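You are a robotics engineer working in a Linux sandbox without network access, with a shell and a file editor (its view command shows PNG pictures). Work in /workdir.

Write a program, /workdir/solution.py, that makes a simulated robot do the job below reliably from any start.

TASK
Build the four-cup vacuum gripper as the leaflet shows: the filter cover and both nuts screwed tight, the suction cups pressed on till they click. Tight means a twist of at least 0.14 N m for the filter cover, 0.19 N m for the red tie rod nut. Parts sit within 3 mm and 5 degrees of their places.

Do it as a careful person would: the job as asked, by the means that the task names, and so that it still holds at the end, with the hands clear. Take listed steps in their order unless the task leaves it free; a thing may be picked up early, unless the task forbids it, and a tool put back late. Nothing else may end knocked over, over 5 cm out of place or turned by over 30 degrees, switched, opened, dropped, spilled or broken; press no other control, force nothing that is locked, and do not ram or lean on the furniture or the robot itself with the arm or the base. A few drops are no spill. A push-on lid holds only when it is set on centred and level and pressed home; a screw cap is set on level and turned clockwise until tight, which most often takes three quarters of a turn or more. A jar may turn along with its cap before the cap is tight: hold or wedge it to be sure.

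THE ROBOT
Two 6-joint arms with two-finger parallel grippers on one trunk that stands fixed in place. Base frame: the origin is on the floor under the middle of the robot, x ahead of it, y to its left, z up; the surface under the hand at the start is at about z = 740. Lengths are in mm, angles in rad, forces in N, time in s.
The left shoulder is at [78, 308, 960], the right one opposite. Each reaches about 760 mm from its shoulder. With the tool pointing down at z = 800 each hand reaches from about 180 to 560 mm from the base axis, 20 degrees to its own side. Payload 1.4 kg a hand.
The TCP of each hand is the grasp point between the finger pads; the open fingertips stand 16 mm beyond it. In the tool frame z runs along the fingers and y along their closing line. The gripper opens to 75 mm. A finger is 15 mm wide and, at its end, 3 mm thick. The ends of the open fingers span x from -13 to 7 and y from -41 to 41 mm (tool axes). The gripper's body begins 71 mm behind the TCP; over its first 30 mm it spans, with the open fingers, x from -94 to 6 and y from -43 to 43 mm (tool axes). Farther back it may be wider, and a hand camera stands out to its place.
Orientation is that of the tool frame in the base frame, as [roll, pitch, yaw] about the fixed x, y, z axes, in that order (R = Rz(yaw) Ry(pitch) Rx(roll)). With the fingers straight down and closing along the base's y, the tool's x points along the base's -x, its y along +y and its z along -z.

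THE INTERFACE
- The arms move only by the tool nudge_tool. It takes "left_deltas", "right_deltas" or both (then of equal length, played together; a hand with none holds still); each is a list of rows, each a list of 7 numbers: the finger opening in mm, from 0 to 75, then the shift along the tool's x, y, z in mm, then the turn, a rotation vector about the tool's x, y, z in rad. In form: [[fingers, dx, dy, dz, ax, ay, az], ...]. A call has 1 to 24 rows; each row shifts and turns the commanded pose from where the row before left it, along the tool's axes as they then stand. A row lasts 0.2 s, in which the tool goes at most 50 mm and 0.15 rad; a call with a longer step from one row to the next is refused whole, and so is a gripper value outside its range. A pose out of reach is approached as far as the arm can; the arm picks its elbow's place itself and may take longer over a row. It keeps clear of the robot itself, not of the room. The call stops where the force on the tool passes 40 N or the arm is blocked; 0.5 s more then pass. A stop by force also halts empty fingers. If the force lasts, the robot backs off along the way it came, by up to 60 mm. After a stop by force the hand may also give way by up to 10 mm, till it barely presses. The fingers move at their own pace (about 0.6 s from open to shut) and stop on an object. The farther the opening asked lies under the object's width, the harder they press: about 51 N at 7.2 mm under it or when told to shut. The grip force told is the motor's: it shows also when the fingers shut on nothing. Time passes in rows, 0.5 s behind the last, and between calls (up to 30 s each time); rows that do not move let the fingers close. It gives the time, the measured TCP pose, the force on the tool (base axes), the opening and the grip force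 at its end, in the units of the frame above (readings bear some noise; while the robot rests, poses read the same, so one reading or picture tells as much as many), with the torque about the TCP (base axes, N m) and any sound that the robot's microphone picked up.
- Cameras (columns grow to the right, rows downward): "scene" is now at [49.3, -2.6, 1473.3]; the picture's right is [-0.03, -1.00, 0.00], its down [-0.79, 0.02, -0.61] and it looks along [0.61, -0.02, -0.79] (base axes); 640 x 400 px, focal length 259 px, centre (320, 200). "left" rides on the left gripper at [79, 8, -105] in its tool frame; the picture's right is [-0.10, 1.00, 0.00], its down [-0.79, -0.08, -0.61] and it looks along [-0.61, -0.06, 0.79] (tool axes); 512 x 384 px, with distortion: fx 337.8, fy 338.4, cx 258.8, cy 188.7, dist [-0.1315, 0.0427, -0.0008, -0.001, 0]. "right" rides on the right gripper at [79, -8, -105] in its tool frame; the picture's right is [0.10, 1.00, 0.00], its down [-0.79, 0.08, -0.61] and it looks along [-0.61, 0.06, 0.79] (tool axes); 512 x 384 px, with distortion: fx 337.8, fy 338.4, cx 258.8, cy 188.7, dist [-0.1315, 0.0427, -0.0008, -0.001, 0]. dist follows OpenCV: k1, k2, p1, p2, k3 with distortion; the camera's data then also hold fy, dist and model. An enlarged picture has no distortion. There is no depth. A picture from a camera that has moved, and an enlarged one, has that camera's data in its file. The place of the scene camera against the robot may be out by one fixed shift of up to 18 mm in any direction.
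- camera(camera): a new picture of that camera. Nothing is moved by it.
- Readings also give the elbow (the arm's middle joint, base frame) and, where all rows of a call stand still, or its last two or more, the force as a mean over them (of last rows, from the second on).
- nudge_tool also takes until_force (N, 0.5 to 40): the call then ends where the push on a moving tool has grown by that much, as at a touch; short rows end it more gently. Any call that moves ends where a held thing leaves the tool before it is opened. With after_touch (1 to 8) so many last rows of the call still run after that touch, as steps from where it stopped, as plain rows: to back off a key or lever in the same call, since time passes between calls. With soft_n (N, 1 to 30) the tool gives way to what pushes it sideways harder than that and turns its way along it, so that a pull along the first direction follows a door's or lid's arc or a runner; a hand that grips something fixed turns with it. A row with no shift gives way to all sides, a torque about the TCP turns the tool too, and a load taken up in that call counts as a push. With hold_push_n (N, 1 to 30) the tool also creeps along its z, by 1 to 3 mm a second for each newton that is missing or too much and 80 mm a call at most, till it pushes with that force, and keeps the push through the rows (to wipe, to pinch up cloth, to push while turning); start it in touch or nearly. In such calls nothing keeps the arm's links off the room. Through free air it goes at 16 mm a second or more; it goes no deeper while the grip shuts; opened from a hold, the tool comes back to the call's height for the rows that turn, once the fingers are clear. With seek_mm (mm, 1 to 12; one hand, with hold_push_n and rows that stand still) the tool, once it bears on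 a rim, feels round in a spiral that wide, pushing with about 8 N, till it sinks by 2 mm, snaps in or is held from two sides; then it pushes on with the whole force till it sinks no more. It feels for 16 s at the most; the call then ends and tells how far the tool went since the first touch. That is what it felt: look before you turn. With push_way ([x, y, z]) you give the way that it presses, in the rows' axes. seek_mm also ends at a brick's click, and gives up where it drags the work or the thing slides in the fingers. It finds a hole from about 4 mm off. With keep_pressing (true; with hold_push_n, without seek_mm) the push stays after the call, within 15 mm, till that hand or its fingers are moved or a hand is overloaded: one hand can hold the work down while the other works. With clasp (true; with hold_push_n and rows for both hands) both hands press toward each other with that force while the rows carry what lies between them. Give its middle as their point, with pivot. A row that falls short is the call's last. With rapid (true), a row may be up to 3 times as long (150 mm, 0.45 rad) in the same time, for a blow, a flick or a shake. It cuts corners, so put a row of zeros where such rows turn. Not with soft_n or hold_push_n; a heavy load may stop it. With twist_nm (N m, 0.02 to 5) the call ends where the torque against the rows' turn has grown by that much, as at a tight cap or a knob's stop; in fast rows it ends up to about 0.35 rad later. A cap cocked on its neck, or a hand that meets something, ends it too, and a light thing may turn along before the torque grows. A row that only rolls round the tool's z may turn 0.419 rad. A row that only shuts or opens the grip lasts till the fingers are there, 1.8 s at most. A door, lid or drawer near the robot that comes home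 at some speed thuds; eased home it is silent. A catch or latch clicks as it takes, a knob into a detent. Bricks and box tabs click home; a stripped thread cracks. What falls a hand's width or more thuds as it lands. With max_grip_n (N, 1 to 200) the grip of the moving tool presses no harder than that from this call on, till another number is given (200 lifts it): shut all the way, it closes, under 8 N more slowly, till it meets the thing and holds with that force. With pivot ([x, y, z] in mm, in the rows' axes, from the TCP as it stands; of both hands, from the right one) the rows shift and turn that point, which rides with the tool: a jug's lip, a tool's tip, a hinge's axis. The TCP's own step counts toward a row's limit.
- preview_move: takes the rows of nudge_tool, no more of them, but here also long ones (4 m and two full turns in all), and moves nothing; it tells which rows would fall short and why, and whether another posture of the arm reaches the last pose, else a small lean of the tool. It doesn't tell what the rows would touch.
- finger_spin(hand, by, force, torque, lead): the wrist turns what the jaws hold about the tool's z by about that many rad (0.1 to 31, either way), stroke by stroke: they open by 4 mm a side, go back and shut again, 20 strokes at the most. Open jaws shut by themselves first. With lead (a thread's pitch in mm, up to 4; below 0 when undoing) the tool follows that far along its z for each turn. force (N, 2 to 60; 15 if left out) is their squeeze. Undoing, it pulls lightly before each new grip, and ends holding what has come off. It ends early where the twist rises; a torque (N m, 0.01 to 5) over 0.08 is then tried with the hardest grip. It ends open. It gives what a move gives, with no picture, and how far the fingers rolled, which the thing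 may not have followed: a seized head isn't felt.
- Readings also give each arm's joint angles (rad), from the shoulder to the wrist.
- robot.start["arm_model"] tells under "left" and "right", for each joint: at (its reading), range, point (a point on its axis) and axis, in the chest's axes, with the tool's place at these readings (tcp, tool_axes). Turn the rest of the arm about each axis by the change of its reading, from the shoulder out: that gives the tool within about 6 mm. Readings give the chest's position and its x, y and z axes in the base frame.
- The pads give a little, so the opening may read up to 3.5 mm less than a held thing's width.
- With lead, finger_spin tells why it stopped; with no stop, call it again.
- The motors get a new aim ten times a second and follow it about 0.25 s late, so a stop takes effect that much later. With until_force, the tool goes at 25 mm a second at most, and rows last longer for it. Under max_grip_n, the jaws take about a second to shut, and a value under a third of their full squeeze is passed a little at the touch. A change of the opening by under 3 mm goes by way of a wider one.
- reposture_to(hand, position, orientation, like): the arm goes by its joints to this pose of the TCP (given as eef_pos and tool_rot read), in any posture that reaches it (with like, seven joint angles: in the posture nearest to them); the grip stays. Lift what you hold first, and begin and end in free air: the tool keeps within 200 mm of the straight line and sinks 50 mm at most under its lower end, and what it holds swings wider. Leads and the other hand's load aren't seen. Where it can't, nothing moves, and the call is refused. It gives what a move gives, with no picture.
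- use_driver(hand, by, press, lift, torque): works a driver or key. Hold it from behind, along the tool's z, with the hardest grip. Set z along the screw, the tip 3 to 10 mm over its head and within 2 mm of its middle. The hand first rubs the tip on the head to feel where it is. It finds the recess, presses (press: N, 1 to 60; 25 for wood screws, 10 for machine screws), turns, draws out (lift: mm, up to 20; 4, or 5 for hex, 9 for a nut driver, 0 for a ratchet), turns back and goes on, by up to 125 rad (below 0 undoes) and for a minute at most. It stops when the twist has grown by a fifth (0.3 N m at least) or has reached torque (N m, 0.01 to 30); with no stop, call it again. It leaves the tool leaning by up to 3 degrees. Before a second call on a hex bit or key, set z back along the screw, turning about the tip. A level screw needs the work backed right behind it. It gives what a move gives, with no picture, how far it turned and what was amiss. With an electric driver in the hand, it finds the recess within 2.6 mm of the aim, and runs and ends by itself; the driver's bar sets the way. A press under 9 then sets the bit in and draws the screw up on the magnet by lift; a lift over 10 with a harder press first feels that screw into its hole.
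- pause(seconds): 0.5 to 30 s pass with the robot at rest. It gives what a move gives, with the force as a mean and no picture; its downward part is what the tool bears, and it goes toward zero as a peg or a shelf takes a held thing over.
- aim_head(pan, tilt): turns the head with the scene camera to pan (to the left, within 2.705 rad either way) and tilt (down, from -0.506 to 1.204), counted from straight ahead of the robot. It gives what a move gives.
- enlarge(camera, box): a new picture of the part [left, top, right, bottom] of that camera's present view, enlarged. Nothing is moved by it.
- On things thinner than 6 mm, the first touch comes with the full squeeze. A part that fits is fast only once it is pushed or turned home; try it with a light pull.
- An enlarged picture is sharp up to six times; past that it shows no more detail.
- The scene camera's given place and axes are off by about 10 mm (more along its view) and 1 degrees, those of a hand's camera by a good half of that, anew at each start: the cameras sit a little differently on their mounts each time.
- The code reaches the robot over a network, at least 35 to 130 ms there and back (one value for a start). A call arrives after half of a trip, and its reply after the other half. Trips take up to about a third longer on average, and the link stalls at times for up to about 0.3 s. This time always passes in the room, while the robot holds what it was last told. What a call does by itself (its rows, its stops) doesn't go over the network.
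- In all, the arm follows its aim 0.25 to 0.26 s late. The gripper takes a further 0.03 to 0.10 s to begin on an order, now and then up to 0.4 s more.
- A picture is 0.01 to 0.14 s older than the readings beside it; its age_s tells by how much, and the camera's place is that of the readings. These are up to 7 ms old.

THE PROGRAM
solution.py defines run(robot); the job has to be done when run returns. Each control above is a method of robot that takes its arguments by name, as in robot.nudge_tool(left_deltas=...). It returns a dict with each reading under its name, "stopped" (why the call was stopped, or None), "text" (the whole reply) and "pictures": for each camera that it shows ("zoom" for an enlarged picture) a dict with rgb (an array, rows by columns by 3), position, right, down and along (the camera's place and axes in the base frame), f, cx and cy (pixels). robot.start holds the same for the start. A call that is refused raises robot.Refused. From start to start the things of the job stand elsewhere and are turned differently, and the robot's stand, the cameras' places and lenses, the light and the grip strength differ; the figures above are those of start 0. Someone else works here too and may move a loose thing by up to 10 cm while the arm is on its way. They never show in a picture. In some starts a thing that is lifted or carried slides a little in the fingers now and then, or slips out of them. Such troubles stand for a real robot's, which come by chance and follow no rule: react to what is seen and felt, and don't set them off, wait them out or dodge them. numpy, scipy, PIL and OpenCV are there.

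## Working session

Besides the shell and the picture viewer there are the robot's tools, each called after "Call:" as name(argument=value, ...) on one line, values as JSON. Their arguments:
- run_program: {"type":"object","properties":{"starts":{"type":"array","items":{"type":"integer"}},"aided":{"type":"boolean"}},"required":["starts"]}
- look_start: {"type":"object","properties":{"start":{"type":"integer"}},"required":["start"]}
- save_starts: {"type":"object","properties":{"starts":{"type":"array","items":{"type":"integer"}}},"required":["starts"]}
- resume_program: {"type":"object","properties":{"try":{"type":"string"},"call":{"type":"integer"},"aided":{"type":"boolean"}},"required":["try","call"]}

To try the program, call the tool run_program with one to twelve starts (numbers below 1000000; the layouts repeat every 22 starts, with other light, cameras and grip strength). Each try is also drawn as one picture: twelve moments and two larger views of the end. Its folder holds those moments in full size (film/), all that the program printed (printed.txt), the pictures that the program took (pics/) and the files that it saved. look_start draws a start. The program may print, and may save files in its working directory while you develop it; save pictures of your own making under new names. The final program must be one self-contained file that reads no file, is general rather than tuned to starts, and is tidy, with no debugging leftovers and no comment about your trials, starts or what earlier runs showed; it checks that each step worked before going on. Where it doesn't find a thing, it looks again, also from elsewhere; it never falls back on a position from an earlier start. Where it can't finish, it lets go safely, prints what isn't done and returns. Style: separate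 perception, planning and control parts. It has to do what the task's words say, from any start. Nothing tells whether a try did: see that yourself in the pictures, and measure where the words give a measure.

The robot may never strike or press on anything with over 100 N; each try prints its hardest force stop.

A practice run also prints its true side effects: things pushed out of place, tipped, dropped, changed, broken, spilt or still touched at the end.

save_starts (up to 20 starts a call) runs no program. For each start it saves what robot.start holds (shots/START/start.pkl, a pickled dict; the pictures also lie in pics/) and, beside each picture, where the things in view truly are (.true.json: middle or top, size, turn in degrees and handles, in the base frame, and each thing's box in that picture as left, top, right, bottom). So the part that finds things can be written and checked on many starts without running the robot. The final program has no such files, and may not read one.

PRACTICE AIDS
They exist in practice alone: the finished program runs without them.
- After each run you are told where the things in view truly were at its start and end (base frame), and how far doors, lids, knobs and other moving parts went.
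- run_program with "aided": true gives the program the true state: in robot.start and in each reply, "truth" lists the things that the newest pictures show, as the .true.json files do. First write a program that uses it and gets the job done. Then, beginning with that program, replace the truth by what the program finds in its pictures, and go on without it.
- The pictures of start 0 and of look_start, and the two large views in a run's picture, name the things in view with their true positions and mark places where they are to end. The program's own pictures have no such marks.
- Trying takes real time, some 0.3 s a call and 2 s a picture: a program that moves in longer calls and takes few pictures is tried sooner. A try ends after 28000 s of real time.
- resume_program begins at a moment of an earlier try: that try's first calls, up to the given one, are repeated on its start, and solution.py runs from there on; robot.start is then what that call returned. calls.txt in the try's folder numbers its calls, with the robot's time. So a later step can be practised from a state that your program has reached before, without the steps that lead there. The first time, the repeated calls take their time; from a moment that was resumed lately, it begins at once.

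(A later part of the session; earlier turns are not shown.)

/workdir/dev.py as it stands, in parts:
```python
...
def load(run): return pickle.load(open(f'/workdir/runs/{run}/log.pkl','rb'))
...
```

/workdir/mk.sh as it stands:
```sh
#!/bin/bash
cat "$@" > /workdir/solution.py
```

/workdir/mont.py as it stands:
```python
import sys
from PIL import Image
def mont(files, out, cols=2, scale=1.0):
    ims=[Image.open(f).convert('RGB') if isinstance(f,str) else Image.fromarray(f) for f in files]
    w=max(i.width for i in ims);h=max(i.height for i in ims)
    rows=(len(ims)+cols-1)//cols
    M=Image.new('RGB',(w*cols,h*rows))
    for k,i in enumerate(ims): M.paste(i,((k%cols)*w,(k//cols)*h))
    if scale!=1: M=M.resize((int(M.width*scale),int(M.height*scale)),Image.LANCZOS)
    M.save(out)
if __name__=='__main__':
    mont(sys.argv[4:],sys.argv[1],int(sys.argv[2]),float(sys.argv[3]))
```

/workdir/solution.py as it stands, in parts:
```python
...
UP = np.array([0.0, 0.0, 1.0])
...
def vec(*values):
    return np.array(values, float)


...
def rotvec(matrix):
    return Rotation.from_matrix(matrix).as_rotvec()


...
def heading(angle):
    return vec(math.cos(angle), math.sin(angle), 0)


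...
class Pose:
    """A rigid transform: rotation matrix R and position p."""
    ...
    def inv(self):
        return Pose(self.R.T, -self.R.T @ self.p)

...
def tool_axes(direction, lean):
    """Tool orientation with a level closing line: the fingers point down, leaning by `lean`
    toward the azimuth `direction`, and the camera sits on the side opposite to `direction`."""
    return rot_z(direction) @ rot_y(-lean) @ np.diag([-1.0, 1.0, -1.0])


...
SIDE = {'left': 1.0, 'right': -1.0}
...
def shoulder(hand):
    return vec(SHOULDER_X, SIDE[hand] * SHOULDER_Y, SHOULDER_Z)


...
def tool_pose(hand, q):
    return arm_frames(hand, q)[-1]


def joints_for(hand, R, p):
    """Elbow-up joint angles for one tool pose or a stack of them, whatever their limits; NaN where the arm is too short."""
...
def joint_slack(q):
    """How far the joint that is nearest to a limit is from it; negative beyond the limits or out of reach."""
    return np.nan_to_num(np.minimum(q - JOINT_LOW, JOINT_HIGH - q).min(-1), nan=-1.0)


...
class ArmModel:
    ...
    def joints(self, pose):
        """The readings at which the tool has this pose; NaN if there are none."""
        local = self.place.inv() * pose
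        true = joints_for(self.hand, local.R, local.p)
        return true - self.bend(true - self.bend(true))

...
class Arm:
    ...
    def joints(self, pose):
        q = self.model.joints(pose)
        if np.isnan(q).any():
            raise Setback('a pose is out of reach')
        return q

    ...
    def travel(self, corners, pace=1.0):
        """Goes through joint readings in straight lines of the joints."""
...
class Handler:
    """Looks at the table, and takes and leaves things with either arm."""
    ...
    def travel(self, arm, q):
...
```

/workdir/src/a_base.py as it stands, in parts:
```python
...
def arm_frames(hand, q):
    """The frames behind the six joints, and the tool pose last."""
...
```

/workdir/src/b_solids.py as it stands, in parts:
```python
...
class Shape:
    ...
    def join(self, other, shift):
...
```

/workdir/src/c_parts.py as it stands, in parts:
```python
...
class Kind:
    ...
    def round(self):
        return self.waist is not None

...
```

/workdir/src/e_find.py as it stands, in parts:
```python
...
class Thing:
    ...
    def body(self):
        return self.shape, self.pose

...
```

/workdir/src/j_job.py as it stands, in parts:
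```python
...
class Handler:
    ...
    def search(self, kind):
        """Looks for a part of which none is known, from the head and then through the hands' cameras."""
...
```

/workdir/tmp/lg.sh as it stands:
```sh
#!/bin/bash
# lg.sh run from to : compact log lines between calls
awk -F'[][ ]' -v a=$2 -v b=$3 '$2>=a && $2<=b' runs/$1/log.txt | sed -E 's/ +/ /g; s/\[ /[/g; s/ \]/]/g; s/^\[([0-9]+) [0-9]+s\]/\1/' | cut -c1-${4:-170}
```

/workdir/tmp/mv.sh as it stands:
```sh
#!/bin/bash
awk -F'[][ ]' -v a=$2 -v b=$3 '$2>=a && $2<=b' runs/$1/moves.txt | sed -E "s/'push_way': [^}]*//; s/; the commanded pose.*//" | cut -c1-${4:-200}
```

```bash
cd /workdir; tmp/lg.sh 022_start5 439 440 150; tmp/mv.sh 022_start5 454 459 200; tmp/lg.sh 022_start5 533 555 130; tmp/lg.sh 022_start0 1 2000 150 | grep -E "VERIFY (spring|plunger)"; cat > exp/e15.py <<'EOF'

def run(robot):
    job=Handler(robot); rng=np.random.default_rng(1); out=[]
    for hand in ('left','right'):
        arm=job.arms[hand]; s=SIDE[hand]
        for other in job.arms.values(): other.travel([other.parking])
        P0=Pose(tool_axes(-s*0.6,0.2),shoulder(hand)*(1,1,0)+360*heading(-s*0.6)+1000*UP)
        arm.travel([arm.joints(P0)]*2)
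        n=0
        while n<(420 if hand=='left' else 120):
            x,y=rng.uniform(170,420),s*rng.uniform(-330,420); d=rng.uniform(-math.pi,math.pi); lean=rng.uniform(-0.75,1.2)
            R=tool_axes(d,lean); zs=np.arange(920,745,-10.0)
            qs=np.array([joints_for(hand,R,vec(x,y,z)) for z in zs]); ok=joint_slack(qs)>0.03
            if ok[8:].sum()<8 or not ok[0] or (x>330 and s*y>-50): continue
            last=np.flatnonzero(~np.r_[ok,False])[0]; qs=qs[:last]
            path=list(np.linspace(arm.q,qs[0],7)[1:-1])+list(qs)
            poses=[tool_pose(hand,q) for q in [arm.q]+path]
            rows=[[75.0,*map(float,st.p),*map(float,rotvec(st.R))] for st in [a.inv()*b for a,b in zip(poses,poses[1:])]]
            try: text=robot.preview_move(**{hand+'_deltas':rows})['text']
            except robot.Refused as e: text='REFUSED '+str(e)
            out.append((hand,np.array(path),text)); n+=1
    pickle.dump(out,open('prev.pkl','wb'))
EOF
./mk.sh src/*.py exp/hooks.py exp/e15.py; tail -3 solution.py
```

```text
439 assembly 0.79 736 [-0.58 -0.15 -0.18] [-0. -0. 0.2] TRUE[-13.2 -11.7 0.2] tilt0 yaw-96.0
439 VERIFY spring 1.1 0.77 TRUE[-11.9 -12.3 0.2] tilt0 yaw161.0
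439 CHECKPOINT before spring 120.0
439 PLAN spring [674.13 -348.62 749.99] r dir0 lean30 sl30 op34 > r dir45 lean30 sl30 op34 1.3 final
[454 759.1] nudge r 4  p [381.5, -73.7, 847.1] F [-0.8, -1.0, 1.0] T [-0.02, 0.0, -0.01] w 17.3 19.5 
[455 760.5] nudge r 4  p [381.9, -74.2, 844.3] F [-1.1, 1.1, 0.8] T [0.0, -0.01, 0.01] w 17.3 18.9 
[456 761.9] nudge r 4  p [383.3, -72.9, 844.4] F [-0.1, 0.9, 0.3] T [0.0, 0.03, 0.0] w 17.3 19.0 
[457 764.0] nudge r 7  p [385.3, -72.0, 839.5] F [0.0, 0.0, 3.1] T [-0.03, 0.05, 0.0] w 17.3 18.8 
[458 781.0] nudge r 2 {'hold_push_n': 5.0, 'seek_mm': 3.0, } p [386.1, -72.7, 839.5] F [-0.27, -0.16, 5.83] T [-0.03, 0.0, -0.01] w 17.3 19.1 ['the right tool went since the first touch: [0.7, 0.0, -0
[459 782.4] nudge r 4  p [390.4, -70.9, 843.0] F [0.0, 0.1, -0.3] T [0.0, 0.01, 0.01] w 17.3 18.6 
533 SURVEY missing [] TRUE[-15.2 -11.6 -0.] tilt0 yaw-96.0
533 PLAN spring [260.63 -62.44 749.26] r dir45 lean0 sl0 op34 > r dir-60 lean0 sl0 op34 0.0 final
535 sight spring 0.61 0.62 [1.11 -2.29 -0.01] [-0.3 0. -0.1] TRUE[-15.7 -10.3 0.7] tilt0 yaw65.0
538 at grip [-0.38 0.57 1.57] [-0.2 -0.1 -0.1]
541 load 0.54 [-0.93 0.18 0.02] [0. -0.1 -0.] at [-3.97 0.18 6.87] 17.3 TRUE[-16. -11.2 1.] tilt0 yaw65.0
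543 assembly 0.76 480 [1.29 -0.95 -0.19] [0. -0. -0.2] TRUE[-16.5 -10.6 0.2] tilt0 yaw-96.0
545 assembly 0.72 656 [-0.18 0.53 -0.43] [0. -0. 0.] TRUE[-16.3 -11.2 0.4] tilt0 yaw-96.0
546 load 0.6 [0. 0.01 0.03] [-0. -0. -0.] at [-3.97 0.2 6.9] 17.3 TRUE[-17. -10.9 0.6] tilt0 yaw-40.0
549 before 0 0 [-0.59 -0.19 2.1] [-0.1 0.1 0.]
550 tap [-0.16 1.02 2.56] [-0.1 -0.1 0.1] [-0.5, 0.4, 0.8]
551 SHORT spring 0.0 [-0.64 -0.18 -0.6] [-0.1 0.1 -0.1] [0.3, 0.2, 4.0]
555 assembly 0.72 521 [-1.82 0.46 -0.4] [0. -0. 0.] TRUE[-14.5 -11.6 0.4] tilt0 yaw-96.0
555 VERIFY spring 0.9 0.79 TRUE[-15.4 -12.2 0.4] tilt0 yaw-40.0
555 CHECKPOINT before plunger -40.0
555 PLAN plunger [380.24 -446.42 778.22] r dir15 lean-6 sl-6 op29 > r dir-60 lean-6 sl-6 op29 0.4 final
429 VERIFY spring 0.6 0.84 TRUE[10.1 3.3 -0.4] tilt0 yaw161.0
453 VERIFY spring 0.4 0.84 TRUE[9.2 3.9 -0.2] tilt0 yaw-148.0
487 VERIFY spring 3.4 0.32 TRUE[16.7 82.8 -0.1] tilt0 yaw162.0
538 VERIFY spring 0.1 0.79 TRUE[8.6 3.6 -0.6] tilt0 yaw6.0
562 VERIFY plunger 0.7 0.74 TRUE[9.9 3.5 -1.] tilt0 yaw130.0
585 VERIFY plunger 0.6 0.77 TRUE[9.1 2.6 -1.1] tilt0 yaw-159.0
608 VERIFY plunger -0.5 0.41 TRUE[9.2 3.7 -12.6] tilt0 yaw24.0
632 VERIFY plunger 0.5 0.33 TRUE[1.6 -75.2 -1.5] tilt0 yaw-159.0
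            except robot.Refused as e: text='REFUSED '+str(e)
            out.append((hand,np.array(path),text)); n+=1
    pickle.dump(out,open('prev.pkl','wb'))
```

Call:
run_program(starts=[5])

```text
start 5: the program ran to its end; ended at 66 s after 546 calls; force stops 0; side effects: none; picture: runs/024_start5/film.png
truly, at the start (base frame, mm): gripper flange middle [432.0, -20.0, 796.0], turned -89.0 degrees; filter element middle [293.0, 40.0, 753.0], turned -61.0 degrees; spacer tube middle [568.0, 65.0, 762.0], turned -19.0 degrees; spacer tube middle [267.0, -33.0, 762.0], turned 58.0 degrees; carrier bar middle [442.0, 370.0, 766.0], turned -5.0 degrees; keeper bar middle [351.0, 262.0, 752.0], turned -176.0 degrees; coil spring middle [499.0, -557.0, 750.0], turned 86.0 degrees; cup plunger middle [440.0, -349.0, 778.0], turned -173.0 degrees; coil spring middle [656.0, -362.0, 750.0], turned -56.0 degrees; cup plunger middle [361.0, -456.0, 778.0], turned 18.0 degrees; coil spring middle [530.0, -410.0, 758.0], turned -141.0 degrees; cup plunger middle [591.0, -122.0, 770.0], turned 58.0 degrees; coil spring middle [224.0, -428.0, 750.0], turned 102.0 degrees; cup plunger middle [632.0, -495.0, 770.0], turned 18.0 degrees; filter cover middle [326.0, 96.0, 752.0], turned 53.0 degrees; red tie rod nut middle [275.0, -291.0, 763.0], turned 76.0 degrees
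truly, at the end (base frame, mm): gripper flange middle [432.0, -20.0, 796.0], turned -89.0 degrees; filter element middle [293.0, 40.0, 753.0], turned -61.0 degrees; spacer tube middle [568.0, 65.0, 762.0], turned -19.0 degrees; spacer tube middle [267.0, -33.0, 762.0], turned 58.0 degrees; carrier bar middle [442.0, 370.0, 766.0], turned -5.0 degrees; keeper bar middle [351.0, 262.0, 752.0], turned -176.0 degrees; coil spring middle [499.0, -557.0, 750.0], turned 86.0 degrees; cup plunger middle [440.0, -349.0, 778.0], turned -173.0 degrees; coil spring middle [656.0, -362.0, 750.0], turned -56.0 degrees; cup plunger middle [361.0, -456.0, 778.0], turned 18.0 degrees; coil spring middle [530.0, -410.0, 758.0], turned -141.0 degrees; cup plunger middle [591.0, -122.0, 770.0], turned 58.0 degrees; coil spring middle [224.0, -428.0, 750.0], turned 102.0 degrees; cup plunger middle [632.0, -495.0, 770.0], turned 18.0 degrees; filter cover middle [326.0, 96.0, 752.0], turned 53.0 degrees; red tie rod nut middle [275.0, -291.0, 763.0], turned 76.0 degrees
```

```bash
cd /workdir; cat py; cat > tmp/pv.py <<'EOF'
import pickle,re,collections
o=pickle.load(open('runs/024_start5/prev.pkl','rb'))
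c=collections.Counter(re.sub(r'-?\d+(\.\d+)?','N',t)[:150] for h,p,t in o)
for k,v in c.most_common(8): print(v,repr(k))
print([t for h,p,t in o if 'body' in t][0][:900])
EOF
./py tmp/pv.py; ./py mont.py tmp/m.png 3 0.55 runs/022_start5/v0453_load.jpg runs/022_start5/v0461_assembly.jpg runs/022_start5/v0462_load.jpg runs/022_start0/v0487_verify.jpg runs/022_start0/v0608_verify.jpg runs/022_start0/v0632_verify.jpg; tmp/lg.sh 022_start0 454 487 130
```

```text
#!/bin/bash
cd /workdir; PYTHONPATH=/workdir:$PYTHONPATH OMP_NUM_THREADS=1 OPENBLAS_NUM_THREADS=1 exec python3 "$@"
308 'every row is in reach'
41 "left hand would fall short: row N, N, N, N, N, N, N, N, N, N, N, N, N (row N: the arm would meet the robot's body; short by N mm and N rad; no clear p"
19 "left hand would fall short: row N, N, N, N, N, N, N, N, N, N, N, N (row N: the arm would meet the robot's body; short by N mm and N rad; no clear post"
18 "right hand would fall short: row N, N, N, N, N, N, N, N, N, N, N, N, N (row N: the arm would meet the robot's body; short by N mm and N rad; no clear "
17 "left hand would fall short: row N, N, N, N, N, N, N (row N: the arm would meet the robot's body; short by N mm and N rad; no clear posture reaches the"
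16 "left hand would fall short: row N, N, N, N, N, N, N, N, N, N, N (row N: the arm would meet the robot's body; short by N mm and N rad; no clear posture"
13 "left hand would fall short: row N, N, N, N, N, N, N, N, N (row N: the arm would meet the robot's body; short by N mm and N rad; no clear posture reach"
11 "left hand would fall short: row N, N, N, N, N, N, N, N, N, N (row N: the arm would meet the robot's body; short by N mm and N rad; no clear posture re"
left hand would fall short: row 11, 12, 13, 14, 15, 16, 17, 18, 19, 20, 21, 22, 23 (row 11: the arm would meet the robot's body; short by 5.0 mm and 0.0 rad; no clear posture reaches the last pose from here)
456 sight spring 0.64 0.48 [0.84 0.13 -0.68] [0.1 -0.7 -0.] TRUE[8. 3. 2.] tilt0 yaw-62.0
459 at grip [-0.46 0.31 -0.86] [0. 0.1 -0.1]
462 load 0.51 [-0.4 -0.06 -0.] [-0. -0. 0.] at [-1.33 -0.06 8.66] 17.3 TRUE[7.1 2.8 1.6] tilt0 yaw-62.0
464 assembly 0.76 405 [-0.43 -0.71 0.07] [-0. 0.1 -0.1] TRUE[9.9 4.4 -0.1] tilt0 yaw-96.0
466 assembly 0.8 420 [-0.6 -0.05 0.03] [0. 0. -0.1] TRUE[10.5 4.4 -0.] tilt0 yaw-96.0
467 load 0.57 [-0.29 0.19 0.04] [0. -0. -0.] at [-1.63 0.13 8.71] 17.3 TRUE[11.4 5.9 2.7] tilt1 yaw-152.0
470 before 0 0 [-0.02 -0.07 3.44] [0.1 0.1 -0.1]
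471 tap [0.91 -1.74 5.61] [-0.4 -0.1 -0.1] [0.2, 0.2, 0.9]
472 seek [1.88 -2.15 4.77] [-2.4 -0.7 0.3] [0.0, -3.0, 7.6] 
475 assembly 0.81 396 [1.42 0.96 0.24] [-0.1 0. 0.6] TRUE[9.1 3.4 -0.2] tilt0 yaw-96.0
476 load 0.54 [-0.22 -0.16 -0.01] [-0. 0. 0.] at [-1.85 -0.03 8.7] 17.3 TRUE[9.1 5.5 2.5] tilt1 yaw-154.0
479 before 0 0 [-0.17 1.76 -0.59] [0.1 0.1 0.1]
480 tap [0.03 0.21 5.37] [0.1 -0.1 0.1] [-1.4, 1.1, 1.4]
481 seek [1.62 0.14 3.25] [-1.6 -0.1 -1.1] [0.4, -1.1, 7.3] 
483 SHORT spring 0.0 [4.23 -0.26 3.47] [-0.4 -0.6 0.9] [-0.8, 0.9, 6.6]
487 assembly 0.61 443 [-0.07 0.1 0.05] [-0. -0. 0.3] TRUE[10.2 3.4 -0.] tilt0 yaw-96.0
487 VERIFY spring 3.4 0.32 TRUE[16.7 82.8 -0.1] tilt0 yaw162.0
487 CHECKPOINT before spring 120.0
487 PLAN spring [683.46 -363.62 749.98] r dir0 lean42 sl42 op28 > r dir75 lean42 sl42 op34 1.7 stop
```

View /workdir/tmp/m.png

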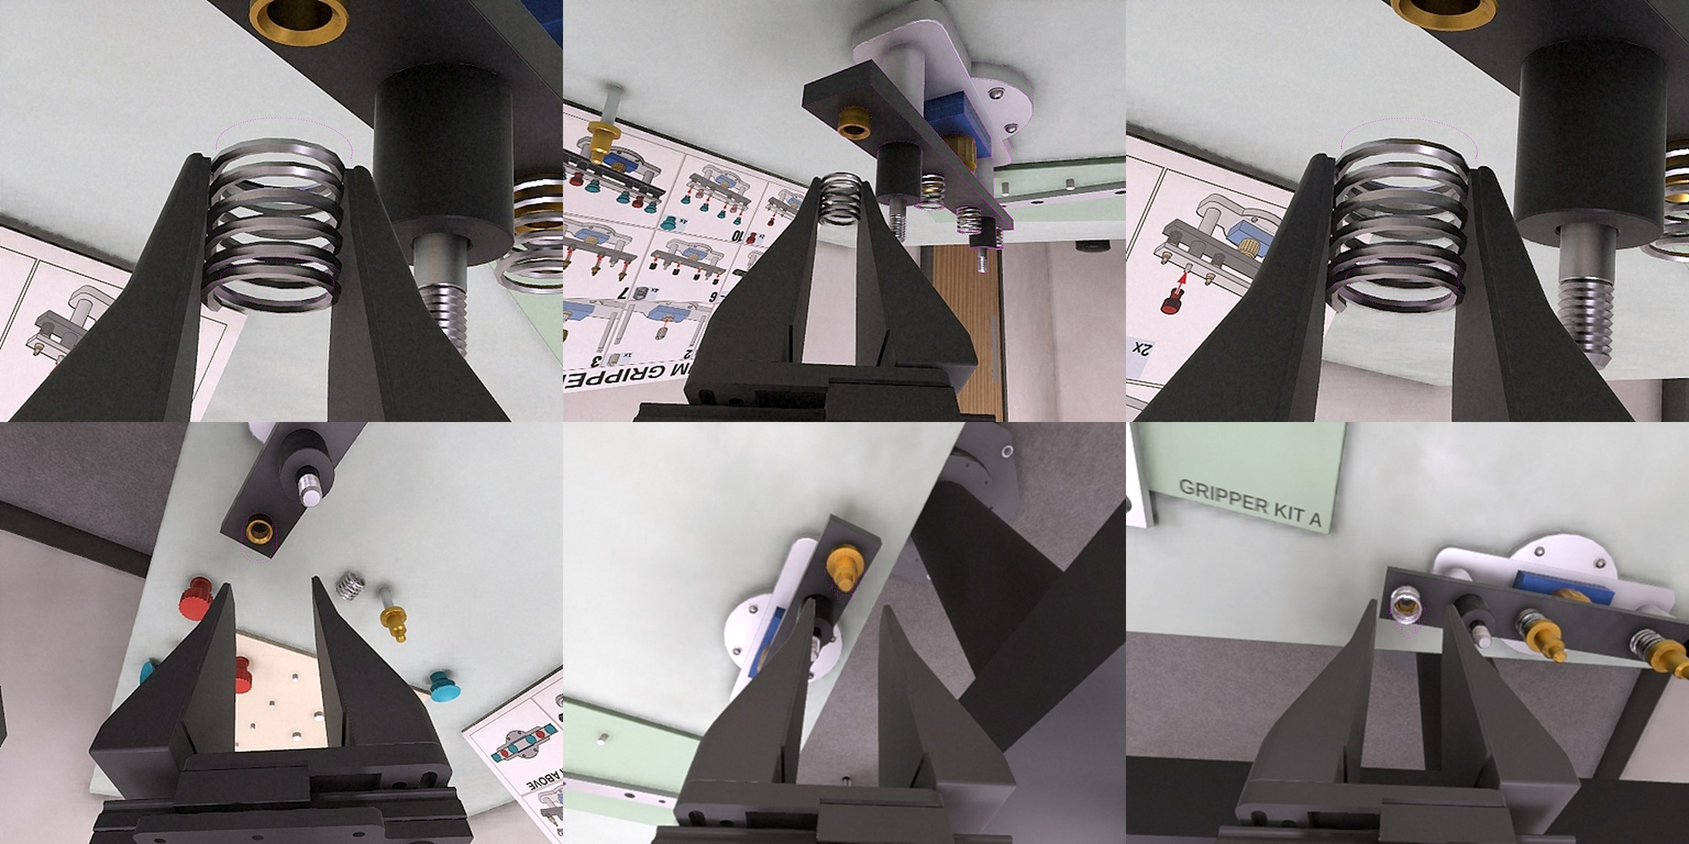

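```bash
cd /workdir; cat > tmp/st.py <<'EOF'
import re,sys,glob,collections
rows=[]
for f in sorted(glob.glob(f'runs/{sys.argv[1]}_*/log.txt')):
    cur=None
    for l in open(f):
        m=re.search(r'PLAN (\D+) \[.*> (\w+).* sl(-?\d+) op\d+ \S+ (final|stop)',l)
        if m: cur=dict(f=f.split('_')[-1][5:-8],kind=m[1],sl=int(m[3]),t='') if m[4]=='final' else None
        if cur is None: continue
        if ' before ' in l and 'CHECK' not in l: cur['t']+='b'
        if '  seek' in l: cur['t']+='s'
        if 'VERIFY' in l and cur['t']:
            cur['v']=float(l.split('TRUE')[0].split()[-1]); rows.append(cur); cur=None
        elif 'SETBACK' in l and cur['t']: cur['v']=-1; rows.append(cur); cur=None
for k in dict.fromkeys(r['kind'] for r in rows):
    by=collections.defaultdict(list)
    for r in rows:
        if r['kind']==k: by[r['sl']].append(r['t']+('!' if r['v']<0.5 else ''))
    print(k,' | '.join(f'{s}: '+' '.join(f'{n}x{t}' if n>1 else t for t,n in collections.Counter(v).items()) for s,v in sorted(by.items())))
EOF
./py tmp/st.py 022
cat > tmp/pv.py <<'EOF'
import pickle,re
from dev import *
import matplotlib
o=pickle.load(open('runs/024_start5/prev.pkl','rb'))
EOF
head -20 dev.py; python3 -c "import matplotlib" ; python3 -c "import sklearn"
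```

```text
filter element 0: 7xb 3xbs bsb
filter cover 0: 10xb
spacer -12: 2xb | -6: 5xb 3xbs | 0: 4xb 2xbs | 30: b
carrier bar 0: b | 6: 2xb bs | 12: 2xbs | 18: bs b
spring -6: b bs | 0: 3xbsb 10xb bsbs 4xbs bsbsb | 6: bsbs! bs b | 12: bsb | 18: b bsb bs | 24: bsb | 30: 2xb bsbsbsbsbs bsbsbsbsbsbs!
plunger -12: bs! b | -6: 2xbs 5xb | 0: b! 6xb bs | 6: 4xbs 2xb | 12: 5xb | 18: b | 24: b | 30: bs | 36: bs
keeper bar 0: 4xbs 2xb | 6: bs b
nut 0: 16xb
suction cup -24: bs! | -12: bs | -6: 3xbs | 0: 9xbs | 6: 5xbs | 12: 3xbs | 18: 3xbs bs! | 24: bs | 30: 3xbs
import sys,pickle,glob,os,time
import numpy as np
np.set_printoptions(precision=2,suppress=True,linewidth=200)
for _f in sorted(glob.glob('/workdir/src/*.py')):
    exec(compile(open(_f).read(),_f,'exec'),globals())
from mont import mont
def load(run): return pickle.load(open(f'/workdir/runs/{run}/log.pkl','rb'))
def readpose(r,h): return Pose(Rotation.from_euler('xyz', r[h+'_tool_rot']).as_matrix(), r[h+'_eef_pos'])
def readq(r,h): return np.delete(np.array(r[h+'_joint angles']),2)
def campose(p): return Pose(Rotation.from_matrix(np.c_[p['right'],p['down'],p['along']]).as_matrix(),p['position'])
def draw(view,bodies,others=(),z=1,g=.8,im=None,col=(255,0,255)):
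    if im is None:
        im=(255*np.clip(view.rgb/np.percentile(view.rgb,99.5),0,1)**g).astype(np.uint8); im=cv2.resize(im,None,fx=z,fy=z,interpolation=cv2.INTER_CUBIC)
    if bodies:
        o=Outline(view,bodies,others,3)
        for p in (o.pixels+.5)*z-.5: im[int(round(p[1])),int(round(p[0]))]=col
    return im
import io
_h=open('/workdir/exp/hooks.py').read()
exec(_h[_h.index('KINDS = {'):_h.index('def resumed')])Traceback (most recent call last):
  File "<string>", line 1, in <module>
    import matplotlib
ModuleNotFoundError: No module named 'matplotlib'
Traceback (most recent call last):
  File "<string>", line 1, in <module>
    import sklearn
ModuleNotFoundError: No module named 'sklearn'
```

```bash
cd /workdir; cat > tmp/pv.py <<'EOF'
import pickle,re
from dev import *
o=pickle.load(open('runs/024_start5/prev.pkl','rb'))
B=[];OK=[];BAD=[]
for h,p,t in o:
    m=re.search(r'fall short: row ([\d, ]+) \(row (\d+): ([^;]+);',t)
    if not m:
        OK+=[(h,q) for q in p[5:]]; continue
    if 'body' not in m[3]: print(t[:200]); continue
    k=int(m[2])-1
    OK+=[(h,q) for q in p[5:k]]
    BAD.append((h,p[k]))
    if k>6: B.append((h,p[k-1],p[k]))
print(len(B),len(OK),len(BAD))
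pickle.dump((B,OK,BAD),open('tmp/body.pkl','wb'))
for h,a,b in sorted(B,key=lambda t:t[1][0])[::3]:
    f=arm_frames(h,a); s=np.array([1,SIDE[h],1])
    print(h[0],a.round(2),'elb',(f[2].p*s).round(),'wr',(f[4].p*s).round(),'tcp',(f[-1].p*s).round())
print('ok q0 vs q1')
Q=np.array([q for h,q in OK])
for lo in np.arange(0.6,1.7,0.1):
    m=(Q[:,0]>lo)&(Q[:,0]<lo+.1)
    if m.any(): print(round(lo,1),m.sum(),Q[m,1].max().round(2))
EOF
./py tmp/pv.py
```

```text
left hand would fall short: row 6, 7, 8, 9, 10, 11, 12, 13, 14, 15, 16, 17, 18, 19, 20, 21, 22, 23 (row 6: the arm would meet the other arm; short by 49.0 mm and 0.244 rad; no clear posture reaches th
right hand would fall short: row 6, 7, 8, 9, 10, 11, 12, 13, 14, 15, 16, 17, 18, 19, 20, 21, 22, 23 (row 6: the arm would meet the other arm; short by 27.0 mm and 0.035 rad; no clear posture reaches t
227 7346 230
l [-1.11 -0.23  2.52  0.88  1.39  1.37] elb [  43.  265. 1217.] wr [ 141.  463. 1026.] tcp [198. 418. 870.]
l [-0.89  0.01  2.52  0.7   0.99  1.42] elb [  74.  318. 1224.] wr [191. 460. 984.] tcp [279. 366. 870.]
l [-0.8   0.07  2.45  0.65  1.54  0.82] elb [  87.  328. 1223.] wr [218. 463. 984.] tcp [220. 411. 820.]
l [-0.63  0.29  2.53  0.32  1.57  0.06] elb [ 136.  356. 1213.] wr [246. 437. 927.] tcp [213. 409. 760.]
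l [-0.54 -0.27  2.62  0.71  1.41 -1.09] elb [  17.  274. 1214.] wr [ 208.  389. 1011.] tcp [196. 396. 840.]
l [-0.44  0.12  2.67  0.25  1.61  0.31] elb [ 106.  322. 1222.] wr [241. 386. 940.] tcp [224. 369. 770.]
l [-0.37  0.04  2.53  0.7   1.48  0.61] elb [  88.  311. 1224.] wr [250. 374. 977.] tcp [211. 315. 820.]
l [-0.27 -0.39  2.6   0.89  2.29  1.49] elb [ -18.  278. 1204.] wr [ 210.  342. 1034.] tcp [194. 417. 880.]
l [-0.18 -0.3   2.74  0.6   0.94 -1.41] elb [   2.  290. 1212.] wr [210. 327. 990.] tcp [230. 267. 830.]
l [-0.15 -0.21  2.72  0.49  1.84  1.09] elb [  26.  295. 1218.] wr [226. 324. 982.] tcp [229. 332. 810.]
l [-0.04 -0.08  2.72  0.1   1.44 -0.3 ] elb [  59.  300. 1223.] wr [259. 308. 970.] tcp [286. 301. 800.]
l [ 0.23 -0.1   2.75  0.23  1.75  0.6 ] elb [  55.  301. 1223.] wr [235. 260. 962.] tcp [243. 263. 790.]
l [ 0.26  0.04  2.62  0.53  1.37 -1.77] elb [  89.  292. 1224.] wr [248. 249. 962.] tcp [252. 258. 790.]
l [0.31 0.13 2.65 0.26 1.65 0.68] elb [ 112.  284. 1222.] wr [255. 238. 941.] tcp [234. 230. 770.]
l [ 0.4   0.08  2.3   1.13  1.63 -0.15] elb [  97.  284. 1223.] wr [ 270.  212. 1019.] tcp [184. 266. 880.]
r [ 0.54 -0.23  2.53  0.67  0.76 -1.34] elb [  26.  320. 1217.] wr [ 228.  200. 1025.] tcp [193. 115. 880.]
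l [ 0.58 -0.08  2.51  0.76  1.6  -0.6 ] elb [  58.  301. 1223.] wr [ 229.  190. 1004.] tcp [209. 238. 840.]
l [ 0.63  0.27  2.36  0.95  1.85 -0.54] elb [ 132.  247. 1215.] wr [247. 164. 964.] tcp [208. 276. 840.]
l [ 0.64  0.07  2.44  0.75  1.13 -1.82] elb [  90.  277. 1223.] wr [240. 167. 989.] tcp [214. 145. 820.]
r [ 0.65 -0.05  2.61  0.15  1.87  0.55] elb [  65.  296. 1224.] wr [238. 165. 986.] tcp [283. 164. 820.]
l [0.68 0.06 2.33 0.72 1.14 1.66] elb [  88.  278. 1224.] wr [ 254.  143. 1012.] tcp [192.  53. 880.]
l [ 0.71  0.06  2.5   0.65  1.84 -1.34] elb [  87.  277. 1224.] wr [224. 160. 978.] tcp [264. 238. 830.]
l [ 0.76 -0.21  2.71 -0.06  2.3   0.67] elb [  35.  324. 1218.] wr [ 211.  157. 1001.] tcp [320. 178. 870.]
r [ 0.77 -0.2   2.48  1.04  1.71 -0.67] elb [  36.  324. 1218.] wr [ 187.  175. 1032.] tcp [178. 255. 880.]
l [ 0.79 -0.19  2.55  0.2   0.93 -0.75] elb [  40.  320. 1219.] wr [ 219.  139. 1024.] tcp [203.  47. 880.]
l [0.81 0.43 2.16 0.32 1.76 0.66] elb [ 149.  206. 1200.] wr [286.  63. 952.] tcp [294.  62. 780.]
l [ 0.83 -0.21  2.65  0.12  1.21 -0.5 ] elb [  37.  325. 1218.] wr [ 201.  144. 1008.] tcp [210.  76. 850.]
l [ 0.88 -0.17  2.69 -0.08  1.97  0.43] elb [  45.  318. 1220.] wr [198. 135. 998.] tcp [281. 110. 850.]
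l [ 0.9  -0.16  2.36  0.75  1.39 -0.74] elb [  46.  317. 1221.] wr [ 200.  124. 1052.] tcp [200. 123. 880.]
r [ 0.9  -0.06  2.6   0.99  2.1  -0.89] elb [  63.  296. 1224.] wr [162. 171. 986.] tcp [205. 299. 880.]
l [ 0.93 -0.23  2.65  0.99  2.04 -1.02] elb [  36.  332. 1217.] wr [ 148.  183. 1001.] tcp [200. 294. 880.]
r [ 0.93  0.04  2.33  0.79  1.6  -0.8 ] elb [  78.  275. 1224.] wr [ 204.  105. 1015.] tcp [212. 154. 850.]
l [ 0.94  0.01  2.28  1.02  1.69 -0.59] elb [  74.  281. 1224.] wr [ 198.  111. 1034.] tcp [196. 189. 880.]
l [ 0.95  0.02  2.36  0.89  1.72 -0.83] elb [  75.  279. 1224.] wr [ 193.  114. 1015.] tcp [210. 188. 860.]
l [0.97 0.16 2.31 0.69 1.88 1.65] elb [  95.  249. 1221.] wr [206.  86. 992.] tcp [213.  92. 820.]
r [0.99 0.12 2.09 0.95 1.65 1.86] elb [  89.  256. 1222.] wr [ 215.   64. 1049.] tcp [196.  41. 880.]
l [ 1.02  0.17  2.13  1.1   1.63 -0.2 ] elb [  94.  244. 1220.] wr [ 201.   72. 1029.] tcp [171. 153. 880.]
l [ 1.03  0.35  2.08  0.81  1.68 -0.81] elb [ 117.  206. 1208.] wr [219.  37. 988.] tcp [237. 102. 830.]
l [ 1.04  0.78  2.46 -1.25  1.44 -0.06] elb [ 163.  123. 1148.] wr [215.  33. 868.] tcp [265. -91. 760.]
r [ 1.06  0.29  2.19 -0.13  0.84 -0.58] elb [ 107.  216. 1213.] wr [ 231.   -2. 1004.] tcp [ 187. -112.  880.]
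r [1.07 0.48 1.71 0.85 1.31 1.96] elb [ 129.  176. 1194.] wr [ 245.  -37. 1028.] tcp [ 189. -104.  880.]
l [ 1.07  0.47  1.88  0.71  1.23 -1.34] elb [ 126.  177. 1195.] wr [232. -18. 991.] tcp [220. -29. 820.]
l [1.08 1.13 0.72 1.24 1.01 1.66] elb [ 182.   71. 1072.] wr [ 302. -154.  988.] tcp [ 196. -221.  870.]
r [1.09 0.1  2.29 0.64 2.52 1.43] elb [  82.  259. 1223.] wr [ 184.   64. 1012.] tcp [286. 108. 880.]
l [1.09 0.62 1.7  0.81 2.06 1.54] elb [ 140.  146. 1175.] wr [242. -50. 978.] tcp [277. -33. 810.]
r [ 1.11  0.07  2.45  0.56  1.86 -1.81] elb [  77.  267. 1223.] wr [165.  90. 986.] tcp [253. 112. 840.]
l [1.12 0.49 1.87 0.35 2.13 0.85] elb [ 123.  171. 1193.] wr [232. -52. 996.] tcp [304. -62. 840.]
l [1.13 0.54 1.72 0.96 2.41 1.67] elb [ 126.  159. 1187.] wr [ 220.  -42. 1004.] tcp [302.   4. 860.]
l [ 1.14  0.75  2.34 -1.13  1.72  0.06] elb [ 143.  118. 1153.] wr [202. -10. 883.] tcp [ 278. -125.  780.]
l [1.16 0.33 2.   0.75 1.71 1.15] elb [ 102.  204. 1210.] wr [ 190.   -2. 1011.] tcp [173.  -2. 840.]
l [ 1.18  0.39  2.08  1.23  1.91 -0.48] elb [ 106.  188. 1204.] wr [167.  42. 986.] tcp [193. 175. 880.]
l [ 1.18  0.55  1.79  0.93  1.86 -1.14] elb [ 120.  153. 1185.] wr [198. -39. 984.] tcp [263.  28. 840.]
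l [1.19 0.29 2.06 0.79 1.92 1.54] elb [  95.  212. 1213.] wr [ 176.    9. 1011.] tcp [191.  15. 840.]
r [ 1.2   0.56  1.5   0.83  1.14 -1.04] elb [ 118.  150. 1183.] wr [ 212.  -95. 1047.] tcp [ 185. -124.  880.]
l [1.21 0.39 1.94 0.52 2.43 1.2 ] elb [ 102.  187. 1204.] wr [ 186.  -38. 1008.] tcp [288. -25. 870.]
l [1.22 1.04 1.06 0.72 1.67 0.3 ] elb [ 146.   68. 1094.] wr [ 238. -181.  951.] tcp [ 247. -192.  780.]
l [1.23 0.1  2.11 0.98 2.   1.7 ] elb [  76.  256. 1223.] wr [ 153.   41. 1049.] tcp [180.  54. 880.]
l [ 1.23  0.82  1.33  1.11  1.9  -1.2 ] elb [ 131.   98. 1139.] wr [ 206. -117.  981.] tcp [282. -54. 840.]
l [1.24 0.74 1.53 0.68 1.89 1.  ] elb [ 124.  113. 1155.] wr [ 201. -115.  971.] tcp [ 220. -119.  800.]
l [1.25 0.1  2.33 0.89 2.41 1.81] elb [  75.  255. 1223.] wr [ 135.   74. 1002.] tcp [221. 119. 860.]
l [ 1.26  0.29  2.19 -0.04  1.96  0.42] elb [  89.  209. 1213.] wr [163. -25. 999.] tcp [229. -80. 850.]
l [1.28 0.66 1.57 0.2  2.46 0.74] elb [ 113.  125. 1168.] wr [ 194. -141. 1008.] tcp [ 317. -164.  890.]
l [ 1.28  0.71  1.32  1.31  1.7  -0.57] elb [ 114.  115. 1160.] wr [ 180. -106. 1031.] tcp [204. -28. 880.]
l [ 1.31  0.36  2.09  0.45  2.11 -2.02] elb [  89.  190. 1207.] wr [145. -22. 985.] tcp [273. -38. 870.]
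l [ 1.32  0.97  0.78  1.15  1.4  -0.59] elb [ 118.   69. 1109.] wr [ 184. -193. 1052.] tcp [ 181. -199.  880.]
l [ 1.33  0.91  1.2   1.18  2.22 -1.33] elb [ 114.   78. 1122.] wr [ 169. -145.  974.] tcp [293. -88. 870.]
l [ 1.34  0.1   2.44  0.5   2.18 -1.75] elb [  70.  255. 1223.] wr [114.  65. 981.] tcp [246.  76. 870.]
l [ 1.36  0.73  1.25  1.22  1.65 -0.95] elb [ 101.  109. 1157.] wr [ 153. -130. 1041.] tcp [193. -86. 880.]
l [1.36 0.99 1.03 0.77 2.05 0.89] elb [ 110.   64. 1104.] wr [ 167. -202.  983.] tcp [ 218. -223.  820.]
l [1.37 0.33 2.05 0.24 2.62 0.98] elb [  80.  197. 1210.] wr [ 129.  -48. 1012.] tcp [259. -60. 900.]
l [ 1.4   0.3   2.19 -0.33  1.91  0.22] elb [  77.  203. 1212.] wr [ 122.  -51. 1014.] tcp [ 187. -152.  890.]
r [1.42 0.83 1.21 1.13 2.57 1.61] elb [  92.   88. 1138.] wr [ 128. -153. 1007.] tcp [ 243. -133.  880.]
l [ 1.46 -0.29  2.6   1.09  2.05 -1.06] elb [  54.  356. 1213.] wr [  77.  154. 1020.] tcp [180. 220. 900.]
l [ 1.49  0.58  1.58  0.96  1.81 -1.66] elb [  73.  136. 1181.] wr [  92. -102. 1021.] tcp [ 174. -102.  870.]
l [ 1.52 -0.02  2.58  0.28  2.27 -2.02] elb [  61.  286. 1224.] wr [ 71.  79. 982.] tcp [210.  37. 890.]
l [ 1.61  0.19  2.24  0.83  2.1  -1.35] elb [  57.  231. 1219.] wr [  49.   33. 1000.] tcp [171.  51. 880.]
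ok q0 vs q1
0.6 413 0.99
0.7 613 1.31
0.8 755 1.23
0.9 674 1.14
1.0 691 1.31
1.1 510 1.12
1.2 306 1.38
1.3 125 1.16
1.4 44 0.94
1.5 25 0.44
1.6 11 0.19
```

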